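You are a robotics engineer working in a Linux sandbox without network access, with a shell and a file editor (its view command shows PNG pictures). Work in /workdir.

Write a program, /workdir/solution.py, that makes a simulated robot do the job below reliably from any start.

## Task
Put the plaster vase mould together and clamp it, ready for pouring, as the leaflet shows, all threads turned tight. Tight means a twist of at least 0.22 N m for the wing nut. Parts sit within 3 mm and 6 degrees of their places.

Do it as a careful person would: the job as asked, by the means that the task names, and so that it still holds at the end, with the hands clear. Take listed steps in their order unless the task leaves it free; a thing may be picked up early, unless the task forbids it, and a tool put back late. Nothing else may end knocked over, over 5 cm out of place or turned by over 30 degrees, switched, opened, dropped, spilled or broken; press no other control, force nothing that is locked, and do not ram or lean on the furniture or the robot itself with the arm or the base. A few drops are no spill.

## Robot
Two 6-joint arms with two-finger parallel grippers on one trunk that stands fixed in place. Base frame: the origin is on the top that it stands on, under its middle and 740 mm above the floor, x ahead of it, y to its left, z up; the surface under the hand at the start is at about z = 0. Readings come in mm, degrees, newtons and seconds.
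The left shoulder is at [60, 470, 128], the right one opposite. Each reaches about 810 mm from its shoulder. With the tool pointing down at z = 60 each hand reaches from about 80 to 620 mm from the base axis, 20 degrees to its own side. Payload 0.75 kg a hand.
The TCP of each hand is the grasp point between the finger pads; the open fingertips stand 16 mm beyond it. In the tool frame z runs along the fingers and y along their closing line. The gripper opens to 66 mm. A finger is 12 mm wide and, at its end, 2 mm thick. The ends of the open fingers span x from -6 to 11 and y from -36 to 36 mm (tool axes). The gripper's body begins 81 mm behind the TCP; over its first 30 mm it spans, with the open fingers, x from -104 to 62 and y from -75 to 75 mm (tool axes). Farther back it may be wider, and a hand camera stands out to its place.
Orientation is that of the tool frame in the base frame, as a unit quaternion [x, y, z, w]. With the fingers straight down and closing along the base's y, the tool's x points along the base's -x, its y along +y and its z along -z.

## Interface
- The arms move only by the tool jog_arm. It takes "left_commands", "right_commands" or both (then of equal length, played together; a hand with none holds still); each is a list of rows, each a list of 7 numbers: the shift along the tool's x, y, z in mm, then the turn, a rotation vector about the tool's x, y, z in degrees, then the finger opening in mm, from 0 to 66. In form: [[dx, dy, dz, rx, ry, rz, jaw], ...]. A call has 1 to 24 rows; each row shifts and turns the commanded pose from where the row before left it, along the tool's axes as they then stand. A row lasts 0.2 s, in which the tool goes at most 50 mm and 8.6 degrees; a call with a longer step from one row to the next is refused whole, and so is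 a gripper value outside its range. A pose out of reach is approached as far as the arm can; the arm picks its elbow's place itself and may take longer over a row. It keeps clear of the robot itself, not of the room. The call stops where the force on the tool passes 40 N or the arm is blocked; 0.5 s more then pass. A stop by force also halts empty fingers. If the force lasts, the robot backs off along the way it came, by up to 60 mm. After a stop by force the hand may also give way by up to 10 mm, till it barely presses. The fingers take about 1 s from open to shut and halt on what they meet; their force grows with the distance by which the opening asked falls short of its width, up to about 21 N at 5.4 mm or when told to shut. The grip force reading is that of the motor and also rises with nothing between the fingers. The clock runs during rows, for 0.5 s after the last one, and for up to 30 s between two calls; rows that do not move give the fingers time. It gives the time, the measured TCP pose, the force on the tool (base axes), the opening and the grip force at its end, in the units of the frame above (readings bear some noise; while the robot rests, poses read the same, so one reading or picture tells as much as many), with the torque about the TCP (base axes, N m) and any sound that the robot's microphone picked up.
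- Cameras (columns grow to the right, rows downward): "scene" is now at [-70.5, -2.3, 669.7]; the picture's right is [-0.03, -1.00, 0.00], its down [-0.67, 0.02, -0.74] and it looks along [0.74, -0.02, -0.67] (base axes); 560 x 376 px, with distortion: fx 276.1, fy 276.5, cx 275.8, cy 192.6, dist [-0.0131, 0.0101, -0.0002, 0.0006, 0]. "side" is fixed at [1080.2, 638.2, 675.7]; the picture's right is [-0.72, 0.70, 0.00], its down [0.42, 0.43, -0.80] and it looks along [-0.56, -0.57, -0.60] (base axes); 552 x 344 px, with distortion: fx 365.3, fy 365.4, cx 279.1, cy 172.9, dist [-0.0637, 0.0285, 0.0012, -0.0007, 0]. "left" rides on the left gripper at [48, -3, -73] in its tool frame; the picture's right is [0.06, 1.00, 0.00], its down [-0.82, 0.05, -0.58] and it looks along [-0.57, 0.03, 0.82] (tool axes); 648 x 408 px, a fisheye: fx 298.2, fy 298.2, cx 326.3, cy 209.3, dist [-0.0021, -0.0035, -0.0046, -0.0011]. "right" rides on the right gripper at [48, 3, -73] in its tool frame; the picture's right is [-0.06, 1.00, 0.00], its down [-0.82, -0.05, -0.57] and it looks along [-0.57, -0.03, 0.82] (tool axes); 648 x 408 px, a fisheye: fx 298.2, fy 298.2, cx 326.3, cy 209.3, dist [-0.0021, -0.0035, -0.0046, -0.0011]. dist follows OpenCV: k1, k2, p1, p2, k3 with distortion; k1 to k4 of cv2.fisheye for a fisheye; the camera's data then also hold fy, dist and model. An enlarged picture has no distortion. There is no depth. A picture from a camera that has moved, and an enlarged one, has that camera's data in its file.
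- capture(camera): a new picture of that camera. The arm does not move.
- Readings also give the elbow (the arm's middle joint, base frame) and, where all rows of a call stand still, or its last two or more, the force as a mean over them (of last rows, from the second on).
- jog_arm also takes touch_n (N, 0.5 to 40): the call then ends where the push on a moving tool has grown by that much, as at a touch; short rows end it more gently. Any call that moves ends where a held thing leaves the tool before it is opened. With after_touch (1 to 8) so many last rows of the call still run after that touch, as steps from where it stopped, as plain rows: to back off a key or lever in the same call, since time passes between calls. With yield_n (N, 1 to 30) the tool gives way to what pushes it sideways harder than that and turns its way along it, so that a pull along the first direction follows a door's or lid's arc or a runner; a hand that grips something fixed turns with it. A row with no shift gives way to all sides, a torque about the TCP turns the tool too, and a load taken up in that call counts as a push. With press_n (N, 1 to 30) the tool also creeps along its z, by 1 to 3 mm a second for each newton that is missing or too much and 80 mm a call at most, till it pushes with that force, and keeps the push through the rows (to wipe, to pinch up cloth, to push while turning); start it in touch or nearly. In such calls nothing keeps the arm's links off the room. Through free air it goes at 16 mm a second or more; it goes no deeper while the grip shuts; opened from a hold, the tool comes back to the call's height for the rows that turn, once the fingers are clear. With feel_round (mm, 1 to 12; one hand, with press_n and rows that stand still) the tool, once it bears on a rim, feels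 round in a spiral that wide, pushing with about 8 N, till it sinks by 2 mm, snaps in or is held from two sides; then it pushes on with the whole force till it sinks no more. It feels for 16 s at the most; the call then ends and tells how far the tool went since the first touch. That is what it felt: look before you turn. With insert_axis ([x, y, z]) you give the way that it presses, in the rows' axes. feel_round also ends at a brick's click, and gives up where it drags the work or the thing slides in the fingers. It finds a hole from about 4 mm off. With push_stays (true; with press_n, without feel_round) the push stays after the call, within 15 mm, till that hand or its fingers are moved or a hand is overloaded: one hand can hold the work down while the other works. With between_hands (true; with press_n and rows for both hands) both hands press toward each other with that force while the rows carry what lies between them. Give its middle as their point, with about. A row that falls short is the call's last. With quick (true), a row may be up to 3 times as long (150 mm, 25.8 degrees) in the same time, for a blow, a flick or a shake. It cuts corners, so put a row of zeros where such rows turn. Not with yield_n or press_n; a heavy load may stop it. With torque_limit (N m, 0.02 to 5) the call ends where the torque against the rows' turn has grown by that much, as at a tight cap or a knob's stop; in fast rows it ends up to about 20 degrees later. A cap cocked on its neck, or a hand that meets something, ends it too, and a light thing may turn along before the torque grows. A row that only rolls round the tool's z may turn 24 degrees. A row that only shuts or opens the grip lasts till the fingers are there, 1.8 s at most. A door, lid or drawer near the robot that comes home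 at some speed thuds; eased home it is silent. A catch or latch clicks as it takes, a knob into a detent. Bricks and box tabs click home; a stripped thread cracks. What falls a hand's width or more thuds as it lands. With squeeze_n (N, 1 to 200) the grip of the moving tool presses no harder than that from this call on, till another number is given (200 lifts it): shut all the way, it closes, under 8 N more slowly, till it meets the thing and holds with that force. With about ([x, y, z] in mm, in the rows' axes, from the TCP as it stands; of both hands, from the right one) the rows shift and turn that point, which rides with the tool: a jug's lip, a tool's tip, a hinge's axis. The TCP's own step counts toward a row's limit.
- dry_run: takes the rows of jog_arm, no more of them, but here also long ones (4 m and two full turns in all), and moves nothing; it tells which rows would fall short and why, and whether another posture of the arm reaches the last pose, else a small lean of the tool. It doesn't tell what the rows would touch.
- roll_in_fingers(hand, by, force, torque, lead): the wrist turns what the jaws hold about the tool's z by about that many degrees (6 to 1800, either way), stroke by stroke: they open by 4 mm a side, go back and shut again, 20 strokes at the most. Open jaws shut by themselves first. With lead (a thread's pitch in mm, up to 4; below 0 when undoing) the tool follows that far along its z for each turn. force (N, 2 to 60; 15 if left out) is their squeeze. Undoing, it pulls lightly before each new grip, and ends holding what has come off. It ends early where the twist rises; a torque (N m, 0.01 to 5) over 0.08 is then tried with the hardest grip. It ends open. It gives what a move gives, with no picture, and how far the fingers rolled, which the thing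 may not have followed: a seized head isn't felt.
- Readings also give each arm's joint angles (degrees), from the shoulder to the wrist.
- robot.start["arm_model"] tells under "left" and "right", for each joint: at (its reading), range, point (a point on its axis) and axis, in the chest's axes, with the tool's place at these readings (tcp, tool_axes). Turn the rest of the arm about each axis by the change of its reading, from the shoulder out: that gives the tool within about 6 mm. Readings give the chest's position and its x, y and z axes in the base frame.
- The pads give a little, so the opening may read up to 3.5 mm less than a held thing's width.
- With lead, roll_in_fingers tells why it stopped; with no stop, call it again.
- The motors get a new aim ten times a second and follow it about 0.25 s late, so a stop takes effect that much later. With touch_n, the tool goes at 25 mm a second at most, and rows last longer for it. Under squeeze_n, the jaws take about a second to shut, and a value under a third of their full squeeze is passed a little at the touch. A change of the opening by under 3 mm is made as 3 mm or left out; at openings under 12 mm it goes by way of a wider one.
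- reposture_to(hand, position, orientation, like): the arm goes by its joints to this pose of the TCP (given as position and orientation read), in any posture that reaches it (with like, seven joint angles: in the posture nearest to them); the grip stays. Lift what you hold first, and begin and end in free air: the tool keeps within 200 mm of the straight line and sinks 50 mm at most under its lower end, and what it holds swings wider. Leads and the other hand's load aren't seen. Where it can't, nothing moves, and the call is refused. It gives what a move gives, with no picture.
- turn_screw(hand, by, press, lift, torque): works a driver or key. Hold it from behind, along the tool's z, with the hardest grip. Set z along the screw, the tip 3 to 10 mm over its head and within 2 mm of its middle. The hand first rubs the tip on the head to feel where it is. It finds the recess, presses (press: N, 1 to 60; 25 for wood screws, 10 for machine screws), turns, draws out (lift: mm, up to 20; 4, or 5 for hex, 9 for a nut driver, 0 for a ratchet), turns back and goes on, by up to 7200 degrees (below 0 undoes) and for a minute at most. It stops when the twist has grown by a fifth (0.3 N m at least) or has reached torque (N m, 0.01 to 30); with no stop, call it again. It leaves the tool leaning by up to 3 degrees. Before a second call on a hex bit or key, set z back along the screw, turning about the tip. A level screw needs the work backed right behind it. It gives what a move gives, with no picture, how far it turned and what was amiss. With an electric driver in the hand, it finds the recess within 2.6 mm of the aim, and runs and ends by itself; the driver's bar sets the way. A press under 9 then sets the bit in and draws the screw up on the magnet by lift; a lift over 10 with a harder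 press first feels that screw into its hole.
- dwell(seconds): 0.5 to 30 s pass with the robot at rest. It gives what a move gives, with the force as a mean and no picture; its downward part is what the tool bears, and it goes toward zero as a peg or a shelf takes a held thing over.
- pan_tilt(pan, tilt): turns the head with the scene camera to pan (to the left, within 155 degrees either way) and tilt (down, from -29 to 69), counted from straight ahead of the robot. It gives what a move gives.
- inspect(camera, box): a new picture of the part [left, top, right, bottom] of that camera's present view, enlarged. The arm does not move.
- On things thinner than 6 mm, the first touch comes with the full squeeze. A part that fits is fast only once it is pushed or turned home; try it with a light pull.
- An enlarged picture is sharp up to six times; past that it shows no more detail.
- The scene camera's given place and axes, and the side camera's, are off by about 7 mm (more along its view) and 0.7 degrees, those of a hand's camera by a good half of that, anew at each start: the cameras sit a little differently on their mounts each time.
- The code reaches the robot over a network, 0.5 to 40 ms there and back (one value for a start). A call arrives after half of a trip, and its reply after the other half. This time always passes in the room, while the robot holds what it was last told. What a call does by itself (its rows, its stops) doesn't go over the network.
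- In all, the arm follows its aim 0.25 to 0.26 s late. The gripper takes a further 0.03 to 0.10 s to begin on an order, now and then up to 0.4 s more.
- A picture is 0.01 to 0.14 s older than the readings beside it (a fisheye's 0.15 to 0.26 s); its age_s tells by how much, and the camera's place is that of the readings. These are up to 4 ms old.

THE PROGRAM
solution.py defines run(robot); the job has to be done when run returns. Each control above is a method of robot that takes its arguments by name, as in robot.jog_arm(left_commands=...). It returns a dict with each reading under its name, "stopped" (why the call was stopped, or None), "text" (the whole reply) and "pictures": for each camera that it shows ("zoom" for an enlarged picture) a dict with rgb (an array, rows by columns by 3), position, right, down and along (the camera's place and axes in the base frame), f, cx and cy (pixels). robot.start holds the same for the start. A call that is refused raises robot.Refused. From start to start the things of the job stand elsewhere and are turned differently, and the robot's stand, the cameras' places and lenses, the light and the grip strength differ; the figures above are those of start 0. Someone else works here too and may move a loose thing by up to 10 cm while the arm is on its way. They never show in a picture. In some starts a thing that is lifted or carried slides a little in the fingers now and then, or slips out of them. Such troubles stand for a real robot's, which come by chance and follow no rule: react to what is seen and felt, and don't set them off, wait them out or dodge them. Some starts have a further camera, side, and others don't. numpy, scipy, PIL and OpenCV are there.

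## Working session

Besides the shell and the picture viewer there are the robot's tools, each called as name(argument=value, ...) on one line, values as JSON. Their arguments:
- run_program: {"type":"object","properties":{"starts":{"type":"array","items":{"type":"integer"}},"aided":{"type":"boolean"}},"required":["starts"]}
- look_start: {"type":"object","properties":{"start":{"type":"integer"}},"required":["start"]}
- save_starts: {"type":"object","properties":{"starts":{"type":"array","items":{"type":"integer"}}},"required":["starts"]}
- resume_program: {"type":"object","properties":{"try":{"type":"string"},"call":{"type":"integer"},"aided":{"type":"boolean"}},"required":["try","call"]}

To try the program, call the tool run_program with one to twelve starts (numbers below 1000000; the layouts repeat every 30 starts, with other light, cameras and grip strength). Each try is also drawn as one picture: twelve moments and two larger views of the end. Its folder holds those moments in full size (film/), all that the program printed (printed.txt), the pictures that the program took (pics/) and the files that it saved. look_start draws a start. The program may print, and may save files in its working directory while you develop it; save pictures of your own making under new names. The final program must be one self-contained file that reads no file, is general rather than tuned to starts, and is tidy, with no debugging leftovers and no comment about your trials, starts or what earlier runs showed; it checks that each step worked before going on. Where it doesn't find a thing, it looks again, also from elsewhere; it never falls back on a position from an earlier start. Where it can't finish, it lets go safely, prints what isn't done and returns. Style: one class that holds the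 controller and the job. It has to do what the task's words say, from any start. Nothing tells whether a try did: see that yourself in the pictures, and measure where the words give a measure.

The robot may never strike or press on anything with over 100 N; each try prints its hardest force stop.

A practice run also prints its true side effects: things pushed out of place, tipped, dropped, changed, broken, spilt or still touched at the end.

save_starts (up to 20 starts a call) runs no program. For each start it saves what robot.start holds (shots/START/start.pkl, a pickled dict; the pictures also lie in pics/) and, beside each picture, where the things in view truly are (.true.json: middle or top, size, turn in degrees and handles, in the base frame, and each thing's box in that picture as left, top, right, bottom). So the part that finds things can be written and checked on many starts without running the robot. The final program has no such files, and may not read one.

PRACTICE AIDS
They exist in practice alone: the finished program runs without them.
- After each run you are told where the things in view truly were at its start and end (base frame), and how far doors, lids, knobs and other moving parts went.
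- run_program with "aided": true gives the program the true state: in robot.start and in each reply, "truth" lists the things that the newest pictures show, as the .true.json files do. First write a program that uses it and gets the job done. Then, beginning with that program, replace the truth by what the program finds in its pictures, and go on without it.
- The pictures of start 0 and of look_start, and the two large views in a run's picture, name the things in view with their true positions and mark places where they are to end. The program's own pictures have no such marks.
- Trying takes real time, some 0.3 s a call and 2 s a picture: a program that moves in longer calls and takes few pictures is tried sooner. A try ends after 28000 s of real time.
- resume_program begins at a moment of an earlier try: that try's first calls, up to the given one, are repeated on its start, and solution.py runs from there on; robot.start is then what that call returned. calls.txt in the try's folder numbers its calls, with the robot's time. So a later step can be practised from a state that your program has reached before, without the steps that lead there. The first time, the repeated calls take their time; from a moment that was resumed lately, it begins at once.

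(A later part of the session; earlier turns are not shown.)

```bash
cd /workdir && sed -n 270,300p src/60_job.py; cat src/64_steps.py src/70_run.py src/25_models.py
```

```text
        camera, lens = camera_at(arm, arm.q), self.lenses[arm.hand]
        seen = apply(inv(camera), points)
        pixels = lens.centre + lens.f * unit(seen[:, :2]) * np.arctan2(norm(seen[:, :2], axis=1), seen[:, 2])[:, None]
        most = np.minimum(lens.f * np.array([0.8, 0.64]), lens.size / 2 - 8)
        low, high = np.clip([pixels.min(0) - 12, pixels.max(0) + 12], lens.centre - most, lens.centre + most)
        half = np.clip((high - low) / 2, lens.f * np.arctan(65 / norm(seen, axis=1).mean()), most)
        middle = np.clip((low + high) / 2, lens.centre - most + half, lens.centre + most - half)
        low, high = middle - half, middle + half
        view = view_of(self.call("inspect", camera=arm.hand, box=np.r_[low, high].astype(int).tolist())["pictures"]["zoom"])
        view.pose, view.blockers = camera, [(hand_mesh(arm.opening), self.tool(arm))]
        return view

    def look_at(self, arm, thing, margin):
        corners = np.array([(x, y, 0) for x in (-margin, margin) for y in (-margin, margin)])
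        return self.look(arm, (apply(thing.pose, MESH[thing.kind].points)[:, None] + corners).reshape(-1, 3))

    def measure_mount(self, arm):
        """Finds where the hand's camera sits, from how it sees the fingers."""
        self.set_jaw(arm, 40)
        lens = self.lenses[arm.hand]
        box = np.r_[lens.centre - lens.f * np.array([0.59, 0.27]), lens.centre + lens.f * np.array([0.59, 0.48])]
        view = view_of(self.call("inspect", camera=arm.hand, box=box.astype(int).tolist())["pictures"]["zoom"])
        view.pose = inv(tool_at(arm.hand, arm.q)) @ view.pose
        fingers = fingers_mesh(arm.opening)
        guesses = slide(around(view, np.zeros(3), 45, 2), fingers, [raised(np.eye(4), z) for z in range(-12, 13, 4)], 20, keep=3)
        best = max((fit([view], fingers, T, (8, 8, 10, 0.002, 0.002, 0.006), spans=(30, 20, 12, 8, 5, 3), prior=np.eye(4))
                    for T in guesses), key=lambda found: found.score)
        arm.mount = arm.plain_mount = inv(best.pose) @ view.pose if best.score > SEEN else view.pose

    def calibrate(self, arm):
        """Learns the errors of an arm's readings by looking at the base from the most telling postures."""

    # ------------------------------------------------------------ the steps

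    def carry(self, thing, goals):
        """Takes a thing to one of the goals, by way of the board if it needs another grip or the other hand."""
        for _ in range(6):
            arm = self.pick(thing, goals)
            move = next_move(self.arms, thing.kind, thing.pose, goals, self.ground(thing), self.board, arm)
            if move is None:
                raise Trouble(f"the {thing.kind} lies badly in the hand")
            if move.count == 1 and goals.seats:
                return self.seat(arm, move.target)
            self.set_down(arm, move.target, move.rest)
            if move.count == 1:
                return None
        raise Trouble(f"the {thing.kind} doesn't come right")

    def stand_up(self, side):
        """Raises a lying side by its stud till it stands."""
        def choose():
            poses, askew = rising(side.pose, self.board), (side.pose @ GRIPS["stud"].tool)[:, 2, 1]
            return grip_along(self.arms, "stud", poses, [self.ground(side)] * len(poses), 20 * askew ** 2)

        move, goal = self.reach_for(side, choose)
        self.grasp(move.arm, goal, move.grip)
        self.forget(side)
        poses = rising(side.pose, self.board)
        shift = (goal - poses[0] @ move.grip.tool)[:3, 3]
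        self.glide(move.arm, *[shifted(T @ move.grip.tool, shift) for T in poses[1:]], stride=4, free=False)
        self.let_go(move.arm, 40)

    def fit_part(self, kind):
        """Takes the handiest loose part of a kind into the mould."""
        goals, parts = seats_for(kind, self.base.pose, self.seated), [thing for thing in self.loose if thing.kind == kind]
        moves = [(move.cost, k) for k, thing in enumerate(parts)
                 if (move := next_move(self.arms, kind, thing.pose, goals, self.ground(thing), self.board))]
        lying = [thing for thing in parts if kind == "side" and lean_of(thing.pose) > rad(60)]
        if moves:
            self.carry(parts[min(moves)[1]], goals)
        elif lying:
            self.stand_up(lying[0])
        else:
            raise Trouble(f"no {kind} is within reach")

    def draw_base(self):
        """Makes one pull that brings the base nearer to the hands, or clears its way."""
        self.pulls += 1
        things = [thing for thing in self.things(self.base) if thing.kind != "board"]
        plan = plan_drag(self.arms, self.base.pose, self.board, things)
        if plan is None:
            raise Trouble("the base can't be brought within reach")
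        for thing in [thing for thing, hit in zip(things, plan.hits) if hit and thing.kind in COUNT]:
            trail = [Record(kind="base", pose=yawed(yaw, (x, y, BOARD_TOP))) for x, y, yaw in plan.trail]
            return self.carry(thing, free_places(thing.kind, self.board, terrain(self.things(thing) + trail)))
        rod, way, length = plan.pulls[0]
        way, askew = radial(np.degrees(way)), lean_of(self.base.pose) > rad(1)
        move, goal = self.reach_for(self.base, lambda: grip_for_pull(self.arms, self.base.pose, rod, way * length, self.ground()))
        self.grasp(move.arm, goal, move.grip)
        self.base, lead = None, 5
        for arm in self.arms if askew else []:
            arm.errors = None
        for _ in range(3):  # the soft arm stays behind its command
            self.glide(move.arm, shifted(goal, way * (length + lead)), stride=7, free=False)
            lead = min(lead + length - (self.tool(move.arm) - goal)[:3, 3] @ way, 40)
        self.let_go(move.arm, 50)
        self.glide(move.arm, raised(self.tool(move.arm), 30), stride=15)

    def advance(self):
        """Does the next thing that is to be done; tells whether the mould is ready."""
        self.survey()
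        if self.base is None:
            raise Trouble("the base isn't in sight")
        for arm in self.arms:
            if arm.errors is None:
                self.make_way(arm)
                self.calibrate(arm)
        if len(self.seated) == len(self.ORDER):
            return True
        kind = self.ORDER[len(self.seated)]
        if self.missing(kind) or (not self.seated and any(map(self.missing, COUNT))):
            self.look_around()
        if not self.seated and rod_strain(self.arms, np.array([[*self.base.pose[:2, 3], yaw_of(self.base.pose)]]))[0] > 8 * max(self.pulls - 4, 1):
            self.draw_base()
            return False
        if all(part.tight for part in self.seated):
            self.fit_part(kind)
        if self.seated and not self.seated[-1].tight:
            self.tighten(self.seated[-1])
        return False

    def free_hands(self):
        """Puts back what the hands hold where they took it, and draws them clear."""
        for arm in self.arms:
            thing = arm.load
            if thing and arm.opening > 1:
                self.travel(arm, raised(arm.origin, 25))
                self.glide(arm, arm.origin, stride=4, free=False)
                self.let_go(arm, arm.grip.opening)
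            elif self.tool(arm)[2, 3] < 200:
                self.let_go(arm, min(max(arm.jaw, arm.opening + 10), 66))
            arm.load = None
            if thing:
                self.forget(thing)

    def work(self):
        """Goes on step by step; after a trouble it frees the hands, looks anew and tries another way."""
        for arm in self.arms:
            self.take_charge(arm)
        troubles, troubled = Counter(), False
        for _ in range(120):
            try:
                if troubled:
                    self.free_hands()
                troubled, self.attempt = False, None
                if troubles[len(self.seated)] >= self.PATIENCE or self.advance():
                    break
            except (Trouble, self.robot.Refused) as trouble:
                print(f"Trouble: {trouble}.")
                troubles[len(self.seated)] += 1
                troubled = True
                if self.attempt:
                    arm, family, grips = self.attempt
                    arm.mishaps[family] += 2 * grips
        left = self.ORDER[sum(part.tight for part in self.seated):]
        print("Not done: " + ", ".join(left) + "." if left else "The mould is together and clamped.")


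def run(robot):
    MouldJob(robot).work()


# ---------------------------------------------------------------- the things (each with its origin on the mould's axis, z up)

BOARD_TOP, BOARD_HALF = 12.0, np.array([165.0, 420.0])
ROD_X, ROD_RADIUS, ROD_SHOULDER, ROD_TOP = 78.0, 6.8, 115.8, 138.2
DISC_TOP, SIDE_HEIGHT, LEDGE, COLLAR_HEIGHT, YOKE_HEIGHT = 28.2, 70.0, 32.0, 18.0, 10.0
STUD = np.array([35.0, 0.0, SIDE_HEIGHT])


def opening_at(x, y, z, radius, facing=1):
    """The rim of a hole in a level face."""
    return lathe([(radius + 0.1, z + 0.04 * facing), (radius, z + 0.05 * facing)][::facing], 16, (x, y, 0), caps=False)


def tube(inner, outer, height):
    return lathe([(inner, 0), (outer, 0), (outer, height), (inner, height), (inner, 0)], 40, caps=False)


def base_mesh():
    studs = [lathe([(5.35, DISC_TOP), (4.55, DISC_TOP + 2.6), (3, DISC_TOP + 5.6)], 10, (*at[:2], 0))
             for at in arc(39, 0, rad([90 * k + s for k in range(4) for s in (-22, 22)]))]
    rods = [lathe(profile, 12, (x, 0, 0)) for x in (-ROD_X, ROD_X) for profile in
            ([(ROD_RADIUS, 8.7), (ROD_RADIUS, ROD_SHOULDER)], [(3.85, ROD_SHOULDER), (3.85, ROD_TOP - 1.2), (3.2, ROD_TOP)])]
    disc = lathe([(51, 8.7), (51, DISC_TOP - 1.7), (49.8, DISC_TOP)], 40)
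    return mesh(block((-99.8, -64.8, 2.9), (99.8, 64.8, 8.7)), disc, lathe([(13.2, DISC_TOP + 1), (13.2, DISC_TOP + 2.6)], 20), *studs, *rods)


def side_mesh():
    across = np.linspace(-1, 1, 11)
    profile = ((0, 51, 21.2), (24, 51, 26.7), (LEDGE, 51, 27.4), (LEDGE + 0.01, 48, 27.4), (44, 48, 26),
               (67, 48, 22.3), (SIDE_HEIGHT, 46.1, 22.7))
    rings = [np.vstack([arc(outer, z, across * (np.pi / 4 - 0.34 / outer)), arc(inner, z, across * (0.34 / inner - np.pi / 4))])
             for z, outer, inner in profile]
    return mesh(loft(rings), lathe([(5.3, SIDE_HEIGHT), (3.2, SIDE_HEIGHT + 6)], 12, (35, 0, 0)),
                *[opening_at(36.5, y, 0, 6.2, -1) for y in (-14.5, 14.5)])


def nut_mesh():
    wing = prism([(8.5, 3.35), (18.7, 8), (20.6, 20.6), (13, 21.7), (6, 10.8), (7.2, 7.1)], -1.66, 1.66)
    return mesh(lathe([(8.5, 0), (8.5, 11)], 20), opening_at(0, 0, 11, 4.3), opening_at(0, 0, 0, 4.3, -1),
                *[placed(pose(rot("z", a) @ rot("x", np.pi / 2)), wing) for a in (0, np.pi)])


def yoke_mesh():
    outline = [(-95, -14), (-87, -22), (87, -22), (95, -14), (95, 14), (87, 22), (-87, 22), (-95, 14)]
    return mesh(prism(outline, 0, YOKE_HEIGHT),
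                *[opening_at(x, 0, YOKE_HEIGHT, r) for x, r in ((0, 11.8), (-ROD_X, 4.75), (ROD_X, 4.75))])


def fingers_mesh(opening):
    """The ends of the two fingers in the tool frame."""
    sections = ((-30, -18.07, 17.59, 4.62, 3.0, 22.55), (16, -1.26, 8.65, -0.1, -0.1, 1.53))
    body = mesh(*[loft([[(x, s * (opening / 2 + y), z) for x, y in ((low, a), (high, b), (high, out), (low, out))[::s]]
                        for z, low, high, a, b, out in sections]) for s in (1, -1)])
    real = body.points[body.edges][:, :, 2].max(1) > 0
    body.edges, body.pairs, body.sharp = body.edges[real], body.pairs[real], False
    return body


COLLAR_RING = lathe([(21.2, 0), (47.3, 0), (47.3, COLLAR_HEIGHT - 0.95), (46.55, COLLAR_HEIGHT), (21.4, COLLAR_HEIGHT), (21.2, 0)], caps=False)
MESH = {
    "base": base_mesh(),
    "side": side_mesh(),
    "hoop": mesh(tube(48.8, 52, 16), block((-6.25, 51.5, 0), (6.25, 69, 16)), block((-6.25, -69, 0), (6.25, -51.5, 16))),
    "collar": mesh(COLLAR_RING, *[placed(yawed(rad(a)), block((45.7, -2.27, 1.5), (47.45, 2.27, COLLAR_HEIGHT + 0.05))) for a in range(0, 360, 90)]),
    "yoke": yoke_mesh(),
    "nut": nut_mesh(),
    "funnel": mesh(lathe([(7.35, 0), (11, 0), (11, 18), (16.5, 18), (27, 39.4), (27, 54), (24, 54), (24, 44), (22.5, 37.5),
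                          (9.5, 21), (7.35, 15), (7.35, 0)], 28, caps=False)),
    "board": mesh(block((*-BOARD_HALF, BOARD_TOP - 0.1), (*BOARD_HALF, BOARD_TOP))),
    "fittings": mesh(block((-64, 321, BOARD_TOP), (-16, 369, 32)), opening_at(-40, 345, 32, 11.8),
                     *[lathe([(3, BOARD_TOP), (3, 18)], 8, (-50, y, 0)) for y in (180, 255)],
                     *[block((-151, y - 5, BOARD_TOP), (-99, y + 5, 24)) for y in (215, 325)]),
    "leaflet": mesh(loft([[(x, -210, z), (x, 210, z), (x - 3.5, 210, z - 2), (x - 3.5, -210, z - 2)]
                          for x, z in ((96.5, 3), (-54.5, 265))])),
}
COUNT = {"base": 1, "funnel": 1, "hoop": 1, "yoke": 1, "collar": 1, "side": 4, "nut": 2}

# For each part: the height and the turns at which it sits in the mould, and the lift that takes it over what is there.
COLLAR_SEAT = DISC_TOP + SIDE_HEIGHT
YOKE_SEAT = COLLAR_SEAT + COLLAR_HEIGHT
SEAT = {"side": (DISC_TOP, range(0, 360, 90), 85), "hoop": (DISC_TOP + LEDGE, (0, 180), 95),
        "collar": (COLLAR_SEAT, range(0, 360, 90), 50), "yoke": (YOKE_SEAT, (0, 180), 35),
        "nut": (ROD_TOP - 4, (0, 90, 180, 270), 19), "funnel": (YOKE_SEAT - 7, range(0, 360, 30), 45)}
TRAIL = 180.0
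# The way into a seat, in the seat's axes: where the part is checked, and where it starts straight down.
APPROACH = {"side": ((10, 0, 18), (2, 0, 8)), "hoop": ((0, 0, 50), (0, 0, 41)), "collar": ((0, 0, 18), (0, 0, 9)),
            "yoke": ((0, 0, 35), (0, 0, 28)), "nut": ((0, 0, 14), (0, 0, 7)), "funnel": ((0, 0, 30), (0, 0, 22))}

# The turn about its own axis after which a thing looks the same, and the ways in which it can lie.
PERIOD = {"base": 180, "side": 360, "hoop": 180, "collar": 90, "yoke": 180, "nut": 180, "funnel": 0}
UPRIGHT, OVERTURNED = np.eye(3), rot("x", np.pi)
RESTS = {
    "base": [UPRIGHT], "hoop": [UPRIGHT], "collar": [UPRIGHT], "yoke": [UPRIGHT, rot("x", np.pi / 2)],
    "side": [UPRIGHT] + [rot("y", np.pi / 2) @ rot("z", rad(a)) for a in (180, 0, 45, -45)],
    "nut": [UPRIGHT, OVERTURNED] + [rot("x", rad(a)) @ rot("z", rad(b)) for a, b in ((70, 0), (90, -15), (90, 15), (120, 0))],
    "funnel": [UPRIGHT, OVERTURNED, rot("y", rad(90)), rot("y", rad(70))],
}

# Colours against the board's grey: ranges of log(red / green), log(green / blue) and log(green).
PLASTER = ((-0.08, 0.1), (-0.08, 0.12), (0.36, 9))
TINT = {
    "base": ((-9, -0.05), (-9, -0.06), (-1.2, 0.2)), "side": PLASTER, "collar": PLASTER, "leaflet": PLASTER,
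    "board": ((-9, 0.08), (-9, 0.1), (-0.55, 0.36)),
    "hoop": ((0.6, 9), (-0.2, 0.3), (-9, 9)), "yoke": ((0.21, 0.36), (0.15, 0.33), (-0.6, -0.1)),
    "funnel": ((0.1, 0.6), (1.05, 9), (-9, 9)), "nut": ((0.08, 0.36), (0.45, 1.05), (-9, 9)),
}
```

```bash
cd /workdir && cat src/40_vision.py src/45_find.py
```

```text
# ---------------------------------------------------------------- pictures

def view_of(picture):
    """An enlarged picture with its camera, whose pose takes camera axes to the base frame."""
    u, _, v = np.linalg.svd(np.c_[picture["right"], picture["down"], picture["along"]])
    rgb = cv2.GaussianBlur(np.asarray(picture["rgb"], np.float32), (0, 0), 0.8)
    size = np.array(rgb.shape[1::-1])
    return Record(pose=pose(u @ v, picture["position"]), rgb=rgb, size=size, frame=np.array([(0, 0), size - 1]),
                  f=np.array([picture["f"], picture.get("fy", picture["f"])]), centre=np.array([picture["cx"], picture["cy"]]),
                  blockers=[], edges={})


def stitched(tiles):
    """One picture from enlarged pictures that were taken from the same place."""
    f = tiles[0]["f"]
    corners = np.array([(np.array([[0, 0], tile["rgb"].shape[1::-1]]) - 0.5 - (tile["cx"], tile["cy"])) * f / tile["f"]
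                        for tile in tiles])
    centre = -0.5 - corners[:, 0].min(0)
    size = tuple((corners[:, 1].max(0) + centre).astype(int).tolist())
    total, weight = 0, 1e-6
    for tile in tiles:
        k = f / tile["f"]
        warp = np.array([[k, 0, centre[0] - k * tile["cx"]], [0, k, centre[1] - k * tile["cy"]]])
        ramp = np.minimum.outer(*[np.minimum(np.arange(n) + 0.1, np.arange(n)[::-1] + 0.1) for n in tile["rgb"].shape[:2]])
        ramp = cv2.warpAffine(ramp.astype(np.float32), warp, size)[..., None]
        total = total + ramp * cv2.warpAffine(tile["rgb"], warp, size, flags=cv2.INTER_CUBIC, borderMode=cv2.BORDER_REPLICATE)
        weight = weight + ramp
    return {**tiles[0], "rgb": total / weight, "cx": centre[0], "cy": centre[1]}


def project(view, points):
    """Pixels of points in the base frame."""
    p = (points - view.pose[:3, 3]) @ view.pose[:3, :3]
    return p[..., :2] / np.maximum(p[..., 2:], 1.0) * view.f + view.centre


def on_plane(view, pixels, z):
    """Where the rays through pixels meet the height z."""
    flat = (np.asarray(pixels, float) - view.centre) / view.f
    rays = np.concatenate([flat, np.ones_like(flat[..., :1])], axis=-1) @ view.pose[:3, :3].T
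    return view.pose[:3, 3] + rays * (z - view.pose[2, 3]) / np.minimum(rays[..., 2:], -1e-3)


def in_view(view, pixels, margin=2):
    low, high = np.maximum(view.frame[0], 0), np.minimum(view.frame[1], view.size - 1)
    return np.all((pixels >= low + margin) & (pixels <= high - margin), axis=-1)


def sample(image, pixels):
    """Bilinear values of an image at a two-dimensional array of pixels."""
    return cv2.remap(image, pixels.astype(np.float32), None, cv2.INTER_LINEAR, borderMode=cv2.BORDER_REPLICATE)


def hidden(eye, points, bodies, slack=1.0):
    """Which points are hidden from the eye by bodies, a list of (mesh, pose)."""
    rays = points - eye
    reach = norm(rays, axis=1)
    rays = (rays / reach[:, None]).astype(np.float32)
    result = np.zeros(len(points), bool)
    for body, T in bodies:
        middle = apply(T, body.middle) - eye
        near = np.flatnonzero(~result & (norm(np.cross(rays, middle), axis=1) < body.radius))
        if not len(near):
            continue
        corners = (apply(T, body.points) - eye)[body.faces]
        normals = body.normals @ T[:3, :3].T
        height = np.sum(normals * corners[:, 0], axis=1)
        front = height < 0
        corners, normals, height = corners[front], normals[front], height[front]
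        inside = np.ones((len(near), len(corners)), bool)
        for i in range(3):
            inside &= rays[near] @ np.cross(corners[:, i], corners[:, i - 2]).T.astype(np.float32) <= 0
        ray, face = np.nonzero(inside)
        depth = height[face] / np.minimum(np.sum(rays[near[ray]] * normals[face], axis=1), -1e-9)
        result[near[ray[depth < reach[near[ray]] - slack]]] = True
    return result


def edge_points(view, body, T, others=(), count=260):
    """Evenly spread points on the edges that show: (points, their edges' directions, whether on the outline)."""
    eye = view.pose[:3, 3]
    facing = np.sum(body.normals * (apply(inv(T), eye) - body.points[body.faces[:, 0]]), axis=1) > 0
    a, b = facing[body.pairs].T
    chosen = np.flatnonzero((a != b) | (body.sharp & a))
    ends = body.points[body.edges[chosen]]
    pixels = np.clip(project(view, apply(T, ends)), -0.3 * view.size, 1.3 * view.size)
    run = np.r_[0, np.cumsum(norm(pixels[:, 1] - pixels[:, 0], axis=1) + 1e-6)]
    spots = np.arange(0.5, count) * run[-1] / count
    k = np.searchsorted(run, spots) - 1
    part = ((spots - run[k]) / (run[k + 1] - run[k]))[:, None]
    points = ends[k, 0] * (1 - part) + ends[k, 1] * part
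    along = unit(ends[k, 1] - ends[k, 0])
    world = apply(T, points)
    keep = in_view(view, project(view, world), 4) & (apply(inv(view.pose), world)[:, 2] > 10)
    keep[keep] = ~hidden(eye, world[keep], [(body, T), *others, *view.blockers], 2.5)
    return Record(points=points[keep], along=along[keep], outline=(a != b)[chosen][k][keep],
                  edge=chosen[k][keep], part=part[keep], share=keep.mean())


def edge_frames(view, T, found):
    """Pixels of edge points and the unit normals of their edges in the picture."""
    pixels = project(view, apply(T, found.points))
    tangents = unit(project(view, apply(T, found.points + 0.2 * found.along)) - pixels)
    return pixels, np.c_[-tangents[:, 1], tangents[:, 0]]


def nearest_steps(view, pixels, normals, span):
    """For each pixel: the distance along its normal to the likeliest step in colour, and a weight for it."""
    steps = np.arange(-span - 2, span + 3)
    line = pixels[:, None] + steps[None, :, None] * normals[:, None]
    side = np.c_[normals[:, 1], -normals[:, 0]][:, None]
    profile = sum(sample(view.rgb, line + k * side) for k in (-2, -1, 0, 1, 2)) / 5
    slope = norm(profile[:, 2:] - profile[:, :-2], axis=2)
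    left, mid, right = slope[:, :-2], slope[:, 1:-1], slope[:, 2:]
    strength = np.where((mid >= left) & (mid > right), mid / (profile[:, 2:-2].mean(2) + 20), 0)
    merit = strength / (strength + 0.15) * np.exp(-(steps[2:-2] / span) ** 2)
    best = (np.arange(len(pixels)), merit.argmax(1))
    fine = 0.5 * (left - right)[best] / np.minimum((left - 2 * mid + right)[best], -1e-6)
    return steps[2:-2][best[1]] + np.clip(fine, -0.5, 0.5), np.clip((strength[best] - 0.02) / 0.1, 0, 1)


def pixel_motion(view, T, points, normals):
    """How far each edge point moves along its normal for each component of a nudge of T."""
    world = apply(T, points)
    here = project(view, world)
    pull = np.stack([np.sum((project(view, world + 0.1 * e) - here) * normals, axis=1) / 0.1 for e in np.eye(3)], 1)
    return np.c_[pull, np.cross(world - T[:3, 3], pull)]


def fit(views, body, T, spread, others=(), spans=(12, 8, 5, 3, 2), prior=None, count=260):
    """Moves the pose T until the body's edges lie on those in the views.

    spread is how far (mm, radians) the six parts of a nudge may be expected to take the pose from prior.
    Gives the pose, the share of visible edge that was matched, and the share of edge that is visible.
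    """
    prior = T if prior is None else prior
    stiffness = np.diag(1 / np.asarray(spread, float) ** 2)
    result = Record(pose=T, score=0.0, share=0.0, certainty=stiffness)
    for span in spans:
        rows, gaps, weights, shares = [], [], [], []
        for view in views:
            found = edge_points(view, body, T, others, count)
            if len(found.points) > 8:
                pixels, normals = edge_frames(view, T, found)
                gap, weight = nearest_steps(view, pixels, normals, span)
                rows.append(pixel_motion(view, T, found.points, normals))
                gaps.append(gap)
                weights.append(weight)
                shares.append(found.share)
        if not rows:
            return Record(pose=T, score=0.0, share=0.0, certainty=stiffness)
        J, gap, weight = np.vstack(rows), np.concatenate(gaps), np.concatenate(weights)
        step, away = np.zeros(6), offset(T, prior)
        for scale in np.geomspace(span, max(span / 4, 0.7), 6):
            w = weight / (1 + ((gap - J @ step) / scale) ** 2) ** 2 / (3 * max(scale, 1.0) ** 2) * 260 / count
            certainty = J.T @ (J * w[:, None]) + stiffness
            step = np.linalg.solve(certainty, J.T @ (w * gap) - stiffness @ away)
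        T = nudged(T, step)
        score = np.mean(np.sqrt(weight) * np.exp(-((gap - J @ step) / 1.5) ** 2))
        result = Record(pose=T, score=score, share=max(shares), certainty=certainty)
    return result


def edge_maps(view, blur):
    """For eight directions of the normal: how near each pixel lies to an edge that runs that way."""
    if blur not in view.edges:
        gx, gy = (cv2.Sobel(np.log(np.maximum(view.rgb, 0) + 20), cv2.CV_32F, *d, scale=0.25) for d in ((1, 0), (0, 1)))
        xx, yy, xy = (gx * gx).sum(2), (gy * gy).sum(2), (gx * gy).sum(2)
        strength = np.clip((np.sqrt(xx + yy) - 0.04) / 0.15, 0, 1)
        angle = 0.5 * np.arctan2(2 * xy, xx - yy)
        disc = cv2.getStructuringElement(cv2.MORPH_ELLIPSE, (blur | 1, blur | 1))
        maps = []
        for k in range(8):
            spread = cv2.GaussianBlur(cv2.dilate(strength * np.cos(angle - k * np.pi / 8) ** 8, disc), (0, 0), blur / 2)
            maps.append(spread - 0.6 * cv2.blur(spread, (8 * blur, 8 * blur)))
        view.edges[blur] = np.array(maps)
    return view.edges[blur]


def slide(view, body, guesses, reach, others=(), keep=4, blur=5):
    """Slides each guessed pose level over the view by up to reach (mm); the best placings, best first."""
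    maps, results = edge_maps(view, blur), []
    for T in guesses:
        found = edge_points(view, body, T, others, 140)
        if len(found.points) < 20:
            continue
        pixels, normals = edge_frames(view, T, found)
        bins = np.round(np.arctan2(normals[:, 1], normals[:, 0]) * 8 / np.pi).astype(int) % 8
        world = apply(T, found.points)
        motion = np.stack([project(view, world + e) - pixels for e in np.eye(3)[:2]], 1)
        pitch = max(0.7 * blur / norm(motion, axis=2).mean(), reach / 22)
        grid = np.mgrid[-reach:reach + 1e-3:pitch, -reach:reach + 1e-3:pitch].reshape(2, -1).T
        grid = grid[norm(grid, axis=1) <= reach * 1.05]
        spots = np.clip(pixels[:, None] + grid @ motion, 0, view.size - 1).round().astype(int)
        score = maps[bins[:, None], spots[..., 1], spots[..., 0]].mean(0)
        results.append((score.max(), shifted(T, [*grid[score.argmax()], 0])))
    results.sort(key=lambda r: -r[0])
    return [T for _, T in results[:keep]]



def silhouette(view, body, T):
    """Mask of the pixels that a body covers."""
    mask = np.zeros(view.rgb.shape[:2], np.uint8)
    points = apply(T, body.points)
    ahead = (apply(inv(view.pose), points)[:, 2] > 5)[body.faces].all(1)
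    for corners in (np.clip(project(view, points), -2e4, 2e4) * 8).astype(np.int32)[body.faces[ahead]]:
        cv2.fillConvexPoly(mask, corners, 1, shift=3)
    return mask


# ---------------------------------------------------------------- finding things

TABLE = np.array([[120.0, -580.0], [650.0, 580.0]])
SEEN, NEAR_SEEN = 0.55, 0.4


def scale_at(view, point):
    """Pixels to the millimetre at a point."""
    return view.f[0] / max(apply(inv(view.pose), point)[2], 10)


def around(view, point, radius, scale):
    """The part of a view that lies round a point, resampled to a scale."""
    k = min(scale / scale_at(view, point), 2.0)
    half = int(1.25 * radius * scale_at(view, point) * k) + 12
    shift = half - project(view, point) * k
    rgb = cv2.GaussianBlur(view.rgb, (0, 0), 0.5 / k) if k < 0.7 else view.rgb
    rgb = cv2.warpAffine(rgb, np.c_[np.eye(2) * k, shift], (2 * half, 2 * half), borderMode=cv2.BORDER_REPLICATE)
    return Record(pose=view.pose, rgb=rgb, size=np.array([2 * half] * 2), f=view.f * k, centre=view.centre * k + shift,
                  frame=view.frame * k + shift, blockers=view.blockers, edges={})


def by_its_marks(view, T, others):
    """A collar's pose, turned so that its four dark marks lie where the view shows them."""
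    angles = rad(np.arange(-45, 315, 1.5))
    points = apply(T, [arc(radius, z, angles) for radius, z in ((47.4, 4), (47.4, 9), (47.4, 14), (46.5, COLLAR_HEIGHT))])
    pixels, wall = project(view, points), mesh(COLLAR_RING)
    shown = in_view(view, pixels) & ~hidden(view.pose[:3, 3], points.reshape(-1, 3), [(wall, T), *others, *view.blockers]).reshape(4, -1)
    bright = np.log(np.maximum(sample(view.rgb, pixels).mean(2), 0) + 10)
    dip = np.maximum(np.minimum(np.roll(bright, 4, 1), np.roll(bright, -4, 1)) - bright, 0) * shown
    dip = sum(np.roll(dip.reshape(-1, 60).sum(0), k) for k in (-1, 0, 1))
    return T @ yawed(angles[dip.argmax()])


def locate(view, kind, guesses, reach, others=(), tilt=0.1, keep=4):
    """The best fit of a thing within reach (mm) of one of the guessed poses."""
    body = MESH[kind]
    middles = np.array([apply(T, body.middle) for T in guesses])
    small = around(view, middles.mean(0), body.radius + reach + np.ptp(middles, axis=0).max() / 2, 2 / (body.radius / 25) ** 0.5)
    spread = (8, 8, 5, tilt, tilt, 0.2)
    fits = [fit([small], body, T, spread, others, (9, 6, 4, 3), count=160) for T in slide(small, body, guesses, reach, others, keep)]
    if not fits:
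        return Record(pose=guesses[0], score=0.0, share=0.0)
    best = max(fits, key=lambda found: found.score)
    if kind == "collar":
        best.pose = by_its_marks(view, best.pose, others)
    first = int(np.clip(3 * view.f[0] / small.f[0], 3, 12))
    return fit([view], body, best.pose, spread, others, (first, (first + 3) // 2, 3))


def tinted(view, kind):
    """Mask of the pixels that have a kind's colour."""
    r, g, b = np.moveaxis(np.log((view.rgb + 3) / (view.grey + 3)), 2, 0)
    return np.all([(low < v) & (v < high) for v, (low, high) in zip((r - g, g - b, g), TINT[kind])], axis=0).astype(np.uint8)


def patch(view, low, high):
    """Mask of a box on the table."""
    return silhouette(view, mesh(block(low, high)), np.eye(4))


def floor_under(board, point):
    return BOARD_TOP if np.all(np.abs(apply(inv(board), point)[:2]) < BOARD_HALF) else 0.0


def resting(kind, R, point, floor):
    """The pose of a thing that is turned by R, has its middle over a point and lies on a floor."""
    T = pose(R, point - R @ MESH[kind].middle)
    return raised(T, floor - apply(T, MESH[kind].points)[:, 2].min())


def ways_to_lie(view, kind, pixel, board):
    """Poses in which a thing would show its colour at a pixel: a list for each way that it can lie."""
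    ways = []
    for k, R in enumerate(RESTS[kind]):
        height = np.ptp(MESH[kind].points @ R[2]) * {"base": 0.05, "side": 0.8}.get(kind, 0.5)
        floor = floor_under(board, on_plane(view, pixel, BOARD_TOP + height)) + (12 if kind == "yoke" and not k else 0)
        point = on_plane(view, pixel, floor + height)
        period = PERIOD[kind] if abs(R[2, 2]) > 0.9 else 360
        step = {"base": 8, "yoke": 8, "hoop": 12, "collar": 90}.get(kind, 20)
        ways.append([resting(kind, rot("z", rad(a)) @ R, point, floor) for a in range(0, max(period, 1), step)])
    return ways


def search(view, kind, count, board, others):
    """Up to count things of a kind that the view shows besides the other bodies."""
    body, found = MESH[kind], []
    colour = tinted(view, kind)
    left = cv2.morphologyEx(colour, cv2.MORPH_OPEN, np.ones((3, 3))) & patch(view, (*TABLE[0], 0), (*TABLE[1], 90 if kind == "side" else 30))
    for other in [*others, *view.blockers]:
        left &= 1 - cv2.dilate(silhouette(view, *other), np.ones((5, 5)))
    for _ in range(count + 5):
        gap = int(body.radius * 0.2 * scale_at(view, on_plane(view, view.size / 2, 0))) | 1
        _, labels = cv2.connectedComponents(cv2.dilate(left, np.ones((gap, gap))))
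        labels *= left
        if len(found) == count or not labels.any():
            break
        blob = (labels == np.bincount(labels.ravel())[1:].argmax() + 1).astype(np.uint8)
        pixels = np.argwhere(blob)[:, ::-1]
        scale = scale_at(view, on_plane(view, pixels.mean(0), 30))
        if len(pixels) < 0.06 * (body.radius * scale) ** 2:
            break
        middle = pixels.mean(0)
        if kind == "side":
            middle = np.argwhere((depth := cv2.blur(blob.astype(np.float32), (int(30 * scale),) * 2)) == depth.max())[0, ::-1]
        bodies = [*others, *[(body, T) for T in found]]
        best = Record(score=0.0)
        for guesses in ways_to_lie(view, kind, middle, board):
            tried = locate(view, kind, guesses, min(0.8 * body.radius, 45), bodies, 0.25 if kind == "nut" else 0.05)
            mask = silhouette(view, body, tried.pose)
            near = np.sum(blob & mask) / min(len(pixels), 0.25 * mask.sum() + 1)
            tried.score *= min(1.0, near + 0.3) * min(1.0, tried.share / 0.3)
            if tried.score > best.score:
                best = tried
            if best.score > 0.78:
                break
        if best.score > SEEN:
            found.append(best.pose)
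            left &= 1 - cv2.dilate(silhouette(view, body, best.pose), np.ones((7, 7)))
        else:
            left &= 1 - blob
    return found


def wide_fit(view, kind, guesses, spread):
    """Fits a big, flat thing: first so that it covers most of its colour, then to that colour's outline."""
    body = MESH[kind]
    mask = cv2.morphologyEx(tinted(view, kind), cv2.MORPH_CLOSE, np.ones((7, 7))).astype(np.float32)
    plain = Record(**{**vars(view), "rgb": cv2.GaussianBlur(np.dstack([60 + 120 * mask] * 3), (0, 0), 1.5)})
    worth = lambda T: np.sum(mask[::2, ::2][silhouette(view, body, T)[::2, ::2] > 0] - 0.5)
    T = max(guesses, key=worth)
    for size in np.repeat([2, 1, 0.4], 4):
        T = max([T] + [nudged(T, sign * size * step) for step in np.diag(spread)[[0, 1, 5]] for sign in (1, -1)], key=worth)
    best = fit([plain], body, T, spread, spans=(20, 12, 8, 5), count=500)
    back = unit(T[:3, 3] - view.pose[:3, 3]) * spread[2]
    for _ in range(2):
        starts = [shifted(best.pose, k * back + (0, y, 0)) for k in (-1, 0, 1) for y in (-30, -15, -6, 0, 6, 15, 30)]
        best = max((fit([view], body, start, spread, spans=(6, 4, 3), count=400) for start in starts), key=lambda found: found.score)
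    return best


def grounded(eye, kind, T, board):
    """A pose moved along the line of sight till the thing lies on its floor, and levelled if it nearly stands."""
    middle = apply(T, MESH[kind].middle)
    if lean_of(T) < rad(1.2 if kind == "base" else 7) and kind != "funnel":
        T = shifted(yawed(yaw_of(T)), middle - rot("z", yaw_of(T)) @ MESH[kind].middle)
    sight = unit(middle - eye)
    points = apply(T, MESH[kind].points)
    under = np.array([floor_under(board, point) for point in points])
    gap = min((np.min(points[:, 2] - under) - rest for rest in {"yoke": (0, 12), "base": (2.9,)}.get(kind, (0,))), key=abs)
    return shifted(T, -sight * gap / sight[2]) if abs(gap) < (6 if kind in ("nut", "funnel") else 10) else T


def track(view, body, T, spread, others, count=300):
    """Fits a body that lies within a few millimetres of a pose."""
    scale = scale_at(view, apply(T, body.middle))
    spans = [max(int(reach * scale), 3) for reach in (5, 3.5, 2.5, 1.5, 1, 0.6)]
    found = fit([view], body, T, spread, others, spans, count=count)
    if body is MESH["collar"]:
        turned = fit([view], body, by_its_marks(view, found.pose, others), spread, others, spans[3:], count=count)
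        return max(found, turned, key=lambda found: found.score)
    return found


def misfit(kind, T, seat):
    """How far a part is from its seat; under 1 it sits."""
    middle = MESH[kind].middle
    shift, turn = apply(T, middle) - apply(seat, middle), rotvec(T[:3, :3] @ seat[:3, :3].T)
    return max(norm(shift[:2]) / 2.5, abs(shift[2]) / 2, norm(turn[:2]) / rad(3.5), abs(turn[2]) / rad(4.5) * (PERIOD[kind] > 0))
```

```bash
cd /workdir && cat src/50_room.py src/52_grips.py src/57_calibration.py
```

```text
# ---------------------------------------------------------------- room to move

CELL, MAP_CORNER, MAP_SIZE = 2.0, np.array([0.0, -800.0]), np.array([420, 800])
# A finger's sections: z, its range in x, and its inner and outer face from the half opening.
FINGER = np.array([(-78, -24, 24, 3, 23), (-48, -28, 28, 3, 22), (-30, -18, 18, 3, 22.5), (16, -2, 9.5, 0, 2.2)])
PADS = np.array([3.0, 0.0, 10.0])
HAND_BLOCKS = [block((-24, -78, -104), (24, 78, -77)), block((20, -14, -97), (62, 14, -72)),
               block((-122, -32, -150), (-40, 32, -95)), block((-50, -32, -230), (45, 32, -104))]


def cloud(body, pitch):
    """Points all over a body's faces."""
    parts = []
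    for corners in body.points[body.faces]:
        lengths = norm(corners - corners[[1, 2, 0]], axis=1)
        a, b, tip = np.roll(corners, -lengths.argmin(), axis=0)
        across, along = (np.linspace(0, 1, int(length / pitch) + 2)[:, None] for length in (lengths.min(), lengths.max()))
        parts.append((tip + along[:, None] * (a + across * (b - a) - tip)).reshape(-1, 3))
    points = np.vstack(parts)
    return points[np.unique(np.round(points / pitch) @ (1e8, 1e4, 1), return_index=True)[1]]


def finger_section(z):
    return [np.interp(z, FINGER[:, 0], column) for column in FINGER.T[1:]]


def finger_points(depths):
    """Points round both shut fingers, and the way in which each moves as they open."""
    points = np.array([(x, s * y, z, 0, s / 2, 0) for z in depths for low, high, inner, outer in [finger_section(z)]
                       for x in np.linspace(low, high, 4) for y in (inner, outer) for s in (1, -1)])
    return points[:, :3], points[:, 3:]


CLOUD = {kind: cloud(body, 1.3) for kind, body in MESH.items()}
SPARSE = {kind: cloud(body, 8) for kind, body in MESH.items()}
TIPS, KNUCKLES = finger_points(np.arange(16, -30, -4)), finger_points(range(-32, -79, -11))
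PALM = cloud(mesh(*HAND_BLOCKS), 14)


def cells(points):
    return tuple(np.moveaxis(np.clip((points[..., :2] - MAP_CORNER) / CELL, 0, MAP_SIZE - 1).astype(int), -1, 0))


def terrain(things):
    """Height maps of the table with things on it; each is widened by the margin (mm) that is its key."""
    heights = np.zeros(MAP_SIZE, np.float32)
    for thing in things:
        points = apply(thing.pose, CLOUD[thing.kind])
        np.maximum.at(heights, cells(points), points[:, 2].astype(np.float32))
    ground = {0: heights}
    for k in range(1, 19):
        heights = cv2.dilate(heights, cv2.getStructuringElement(cv2.MORPH_RECT if k % 3 == 2 else cv2.MORPH_CROSS, (3, 3)))
        if k in (1, 2, 4, 8, 18):
            ground[2 * k] = heights
    return ground


def spread_over(poses, points):
    """Points (one set, or a set for each pose) as each of the poses places them."""
    return points @ np.swapaxes(poses[..., :3, :3], -1, -2) + poses[..., None, :3, 3]


def crowding(ground, points, *levels):
    """The cost of each set of points: that of the dearest level (margin, headroom, cost) which it breaks."""
    where = cells(points)
    return np.max([np.where((points[..., 2] < ground[margin][where] + headroom).any(-1), cost, 0)
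                   for margin, headroom, cost in levels], axis=0)


def arm_crowding(arm, q, opening, ground):
    """The cost of coming close to things, for an array of postures; infinite where the arm would touch."""
    elbow, wrist, tool = true_links(arm, q)
    shoulder, part = apply(arm.stand, SHOULDER[arm.hand]), np.linspace(0.2, 1, 9)[:, None]
    elbow, wrist = elbow[:, None, :3, 3], wrist[:, None, :3, 3]
    limbs = np.concatenate([shoulder + part * (elbow - shoulder), elbow + part * (wrist - elbow)], axis=1)
    opening = np.reshape(opening, (-1, 1, 1))
    tips, knuckles = (spread_over(tool, points + opening * ways) for points, ways in (TIPS, KNUCKLES))
    body = np.concatenate([knuckles, spread_over(tool, PALM)], axis=1)
    return (crowding(ground, tips, (0, -2, np.inf), (0, 0.5, 4.0), (2, 0.5, 2.0), (4, 0.5, 0.8), (8, 0, 0.3))
            + crowding(ground, body, (2, 1, np.inf), (4, 4, 4.0), (8, 7, 1.5), (16, 12, 0.5))
            + crowding(ground, limbs, (36, 30, np.inf), (36, 60, 1.0)))


def strain(arm, tools):
    """How awkward an array of tool poses is for an arm; infinite where it can't take them."""
    span, lean = span_of(arm, tools), np.arccos(np.clip(-tools[..., 2, 2], -1, 1))
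    cost = np.full(span.shape, np.inf)
    near = (span < FULL_SPAN) & (span > 165) & (lean < rad(75))
    q = true_joints(arm, tools[near])
    slack = np.minimum(q - JOINT_LOW, JOINT_HIGH - q).min(-1)
    cost[near] = (np.where(slack < 0, np.inf, 3 * np.clip(1 - slack / 0.2, 0, 1) ** 2) + (lean[near] / rad(40)) ** 2
                  + np.maximum(span[near] - 565, 0) ** 2 / 900)
    return cost


def hand_mesh(opening):
    """The fingers and their carriers, as they hide things from the hand's camera."""
    shapes = FINGER[1:], [(-70, -24, 24, 15, 52), (-40, -24, 24, 15, 50), (-29, -14, 14, 15, 46)]
    return mesh(plain=[loft([[(x, s * (opening / 2 + y), z) for x, y in ((low, inner), (high, inner), (high, outer), (low, outer))[::s]]
                             for z, low, high, inner, outer in shape]) for shape in shapes for s in (1, -1)])


def line(arm, first, last, near, stride, turn=5):
    """Postures that take the tool along a straight line, starting out from the posture near."""
    count = steps_between(first, last, stride, turn)
    poses = np.array([between(first, last, k / count) for k in range(1, count + 1)])
    return np.unwrap(np.vstack([near, true_joints(arm, within_reach(arm, poses))]), axis=0)[1:]


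def route(arm, goal, ground, headroom):
    """Postures that take the tool up as far as need be, across and down to a goal."""
    here, end = true_links(arm, arm.q)[2], true_joints(arm, goal)
    load = np.zeros((0, 3)) if arm.load is None else apply(inv(arm.grip.tool), SPARSE[arm.load.kind])
    points = np.vstack([*[at + arm.opening * ways for at, ways in (TIPS, KNUCKLES)], PALM, load])
    options = []
    for height in np.arange(min(here[2, 3], goal[2, 3]), 360, 15):
        up, down = (line(arm, T, raised(T, max(height - T[2, 3], 0)), q, 22) for T, q in ((here, arm.q), (goal, end)))
        up, down = (np.clip(leg, JOINT_LOW - 0.03, JOINT_HIGH + 0.03) for leg in (up, down))
        tools = true_links(arm, np.linspace(up[-1], down[-1], 21))[2]
        count = int(np.ceil(max(norm(np.diff(tools[:, :3, 3], axis=0), axis=1).max() * 20 / 32,
                                np.abs(up[-1] - down[-1]).sum() / rad(11), 1)))
        fine = np.linspace(up[-1], down[-1], 3 * count + 1)
        cost = (crowding(ground, spread_over(true_links(arm, fine)[2], points),
                         (2, headroom + 2, 100), (8, headroom + 8, 10), (16, headroom + 15, 1)).max()
                + min(arm_crowding(arm, fine, arm.opening, ground).max(), 200) + height / 200)
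        options.append((cost, [*up, up[-1], *fine[3::3], *down[::-1], end]))
    return min(options, key=lambda option: option[0])[1]


# ---------------------------------------------------------------- grips

def pinch(point, axis, reach, cost, depth=6.0, gap=8.0, seats=True, x=3.0):
    """A place to take a thing: across what lies within reach of a point along an axis, so deep behind the fingertips.

    The fingers open by gap beside it; seats tells whether it may go into the mould so; x is its place across the pads.
    """
    return Record(point=np.array(point, float), axis=np.array(axis, float), reach=reach, cost=cost, depth=depth, gap=gap, seats=seats, x=x)


def radial(degrees, radius=1.0, z=0.0):
    return arc(radius, z, rad([degrees]))[0]


def in_wing(degrees):
    return radial(degrees)[[0, 2, 1]]


PINCHES = {
    "base": [pinch((x, 0, 96), radial(a), 9, 0) for x in (-ROD_X, ROD_X) for a in range(0, 180, 15)],
    "side": [pinch(radial(a, 35, 62), radial(a), 16, (a / 30) ** 2, 7, 6) for a in (-30, -15, 0, 15, 30)],
    "hoop": [pinch((0, y, 9), (1, 0, 0), 8, 0) for y in (-62, 62)]
    + [pinch(radial(a, 50.4, 9), radial(a), 4, 1, seats=False) for a in range(0, 360, 15) if abs(a % 180 - 90) > 20],
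    "collar": [pinch(radial(a, 34, z), radial(a), 15, cost, 7, 6) for a in range(0, 360, 15) for z, cost in ((11, 0), (15, 1))],
    "yoke": [pinch((x, 0, 7), (0, 1, 0), 25, abs(x) / 20, 4) for x in (-35, 0, 35)],
    "funnel": [pinch((0, 0, 47), radial(a), 30, 0.5, 5) for a in range(0, 180, 15)]
    + [pinch(radial(a, 25.5, 48), radial(a), 4, 1) for a in range(0, 360, 20)],
    "nut": [pinch((0, 0, 6), (0, 1, 0), 10, 0, 3.5, x=1.5), pinch((0, 0, 17), (1, 0, 0), 25, 0.5, 5, 6, seats=False)]
    + [pinch((0, y, 5.5), UP, 7, cost, depth, 5, seats=False) for y, depth, cost in ((0, 4, 1), (6.5, 4, 2.5), (-6.5, 4, 2.5))]
    + [pinch((s * 14.2, 0, 12.3), in_wing(-s * 32.7), 9, cost, depth, 5, seats=False) for s in (1, -1) for depth, cost in ((6, 0), (3.5, 2))]
    + [pinch((s * 6, 0, 10.3), in_wing(s * 35.3), 22, 3, 5, 6, seats=False) for s in (1, -1)],
}


def grips_of(kind):
    """All ways to take a thing: the tool's poses in its frame, with widths, openings and costs."""
    found = []
    for place in PINCHES[kind]:
        away = CLOUD[kind] - place.point
        along = away @ place.axis
        ends = along[(norm(np.cross(away, place.axis), axis=1) < 0.6 * place.depth) & (np.abs(along) < place.reach)]
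        middle, width = place.point + place.axis * (ends.max() + ends.min()) / 2, np.ptp(ends)
        opening = min(width + 2 * place.gap, 66)
        first = unit(np.cross(place.axis, (0, 1, 0) if abs(place.axis[2]) > 1e-3 else UP))
        for angle in np.arange(0, 360, 7.5 if kind in ("nut", "side") else 15):
            ahead = rot(place.axis, rad(angle)) @ first
            for closing in (place.axis, -place.axis):
                tool = pose(np.c_[np.cross(closing, ahead), closing, ahead], middle) @ pose(None, (-place.x, 0, place.depth - 16))
                x, y, z = apply(inv(tool), CLOUD[kind]).T
                low, high, inner, outer = finger_section(z)
                swept = (z < 16.5) & (x > low) & (x < high) & (np.abs(y) < opening / 2 + outer + 2)
                early = np.max(np.abs(y[swept]) - inner[swept], initial=0) - width / 2
                if early < 3.5 and not np.any((z < -66) & (np.abs(x) < 65)):
                    seats = place.seats and (kind != "nut" or ahead[2] < -0.999)
                    found.append((tool, width, opening, place.cost + max(early, 0) ** 2 / 8, seats))
    return table_of(found)


def stud_grips():
    """The ways to take a lying side by its stud, with an edge of each finger flat on the top face."""
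    found = []
    for a in range(0, 360, 15):
        ahead, closing = -radial(a, np.cos(rad(13)), np.sin(rad(13))), -radial(a + 90)
        tips = pose(np.c_[np.cross(closing, ahead), closing, ahead], STUD - radial(a, 4.5, 0.5))
        found.append((tips @ pose(None, (-8.65, 0, -16)), 9.5, 22.0, 0.0, False))
    return table_of(found)


def table_of(grips):
    return Record(**dict(zip(("tool", "width", "opening", "cost", "seats"), map(np.array, zip(*grips)))))


def one_of(grips, k):
    return Record(**{name: values[k] for name, values in vars(grips).items()})


def alike(grips, grip):
    """Which of the grips are much the same as one."""
    change = inv(grip.tool) @ grips.tool
    return (norm(change[:, :3, 3], axis=1) < 12) & (np.trace(change[:, :3, :3], axis1=1, axis2=2) > 1 + 2 * np.cos(rad(20)))


GRIPS = {"stud": stud_grips(), **{kind: grips_of(kind) for kind in PINCHES}}


# ---------------------------------------------------------------- calibration

# How far off these may be: the joints' zeros, the arm's stand, and the turn of the hand's camera about the fingertips.
ERROR_SPREAD = np.r_[rad([2, 2, 2, 2.5, 2.5, 2.5]), 12, 10, 6, rad([0.5, 0.5, 1.5, 0.5, 0.5, 0.5])]
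SIGHT_NOISE = np.diag(np.r_[0.8, 0.8, 0.8, rad([0.3, 0.3, 0.2])] ** 2)


def with_errors(arm, errors):
    """The calibration of an arm that has these errors."""
    tips, level = pose(None, (3, 0, 12)), pose(None, SHOULDER[arm.hand])
    return Record(hand=arm.hand, zeros=errors[:6], stand=nudged(level, errors[6:12]) @ inv(level),
                  mount=nudged(tips, np.r_[0, 0, 0, errors[12:]]) @ inv(tips) @ arm.plain_mount)


def camera_at(arm, q):
    return true_links(arm, q)[2] @ arm.mount


def sight_error(arm, errors, q, seen, base):
    """How far from its place the base appears when the camera sees it so, and how that changes with the errors."""
    miss = lambda e: offset(camera_at(with_errors(arm, e), q) @ seen, base)
    here = miss(errors)
    return here, np.array([(miss(errors + 0.01 * e) - here) * 100 for e in np.diag(ERROR_SPREAD)]).T / ERROR_SPREAD


def solve_errors(arm, sightings, base):
    """The errors that explain the sightings of the base best, and their covariance."""
    errors = np.zeros(len(ERROR_SPREAD))
    for _ in range(4):
        certainty = np.diag(ERROR_SPREAD ** -2)
        pull = certainty @ errors
        for q, seen, noise in sightings:
            miss, J = sight_error(arm, errors, q, seen, base)
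            weighted = np.linalg.solve(noise, J).T
            certainty, pull = certainty + weighted @ J, pull + weighted @ miss
        errors = errors - np.linalg.solve(certainty, pull)
    return errors, inv(certainty)


def viewpoints(arm, point, distances, ground, count=40):
    """Easy postures, well above everything, from which the hand's camera looks at a point."""
    random = np.random.default_rng(0)
    rolls, leans = turns(2, random.uniform(-np.pi, np.pi, 3000)), Rotation.from_rotvec(random.normal(0, (0.45, 0.45, 0), (3000, 3)))
    tools = pose(DOWNWARD) @ rolls
    tools[:, :3, :3] = leans.as_matrix() @ tools[:, :3, :3]
    aims = apply(arm.mount, np.outer(random.uniform(*distances, 3000), (0, -0.15, 1)))
    tools[:, :3, 3] = point - np.einsum("nij,nj->ni", tools[:, :3, :3], aims)
    tools = tools[strain(arm, tools) < 2.5]
    q = true_joints(arm, tools)
    clear = crowding(ground, spread_over(tools, np.vstack([TIPS[0], PALM])), (36, 45, 1)) + arm_crowding(arm, q, 60, ground) == 0
    return q[clear][:count]
```

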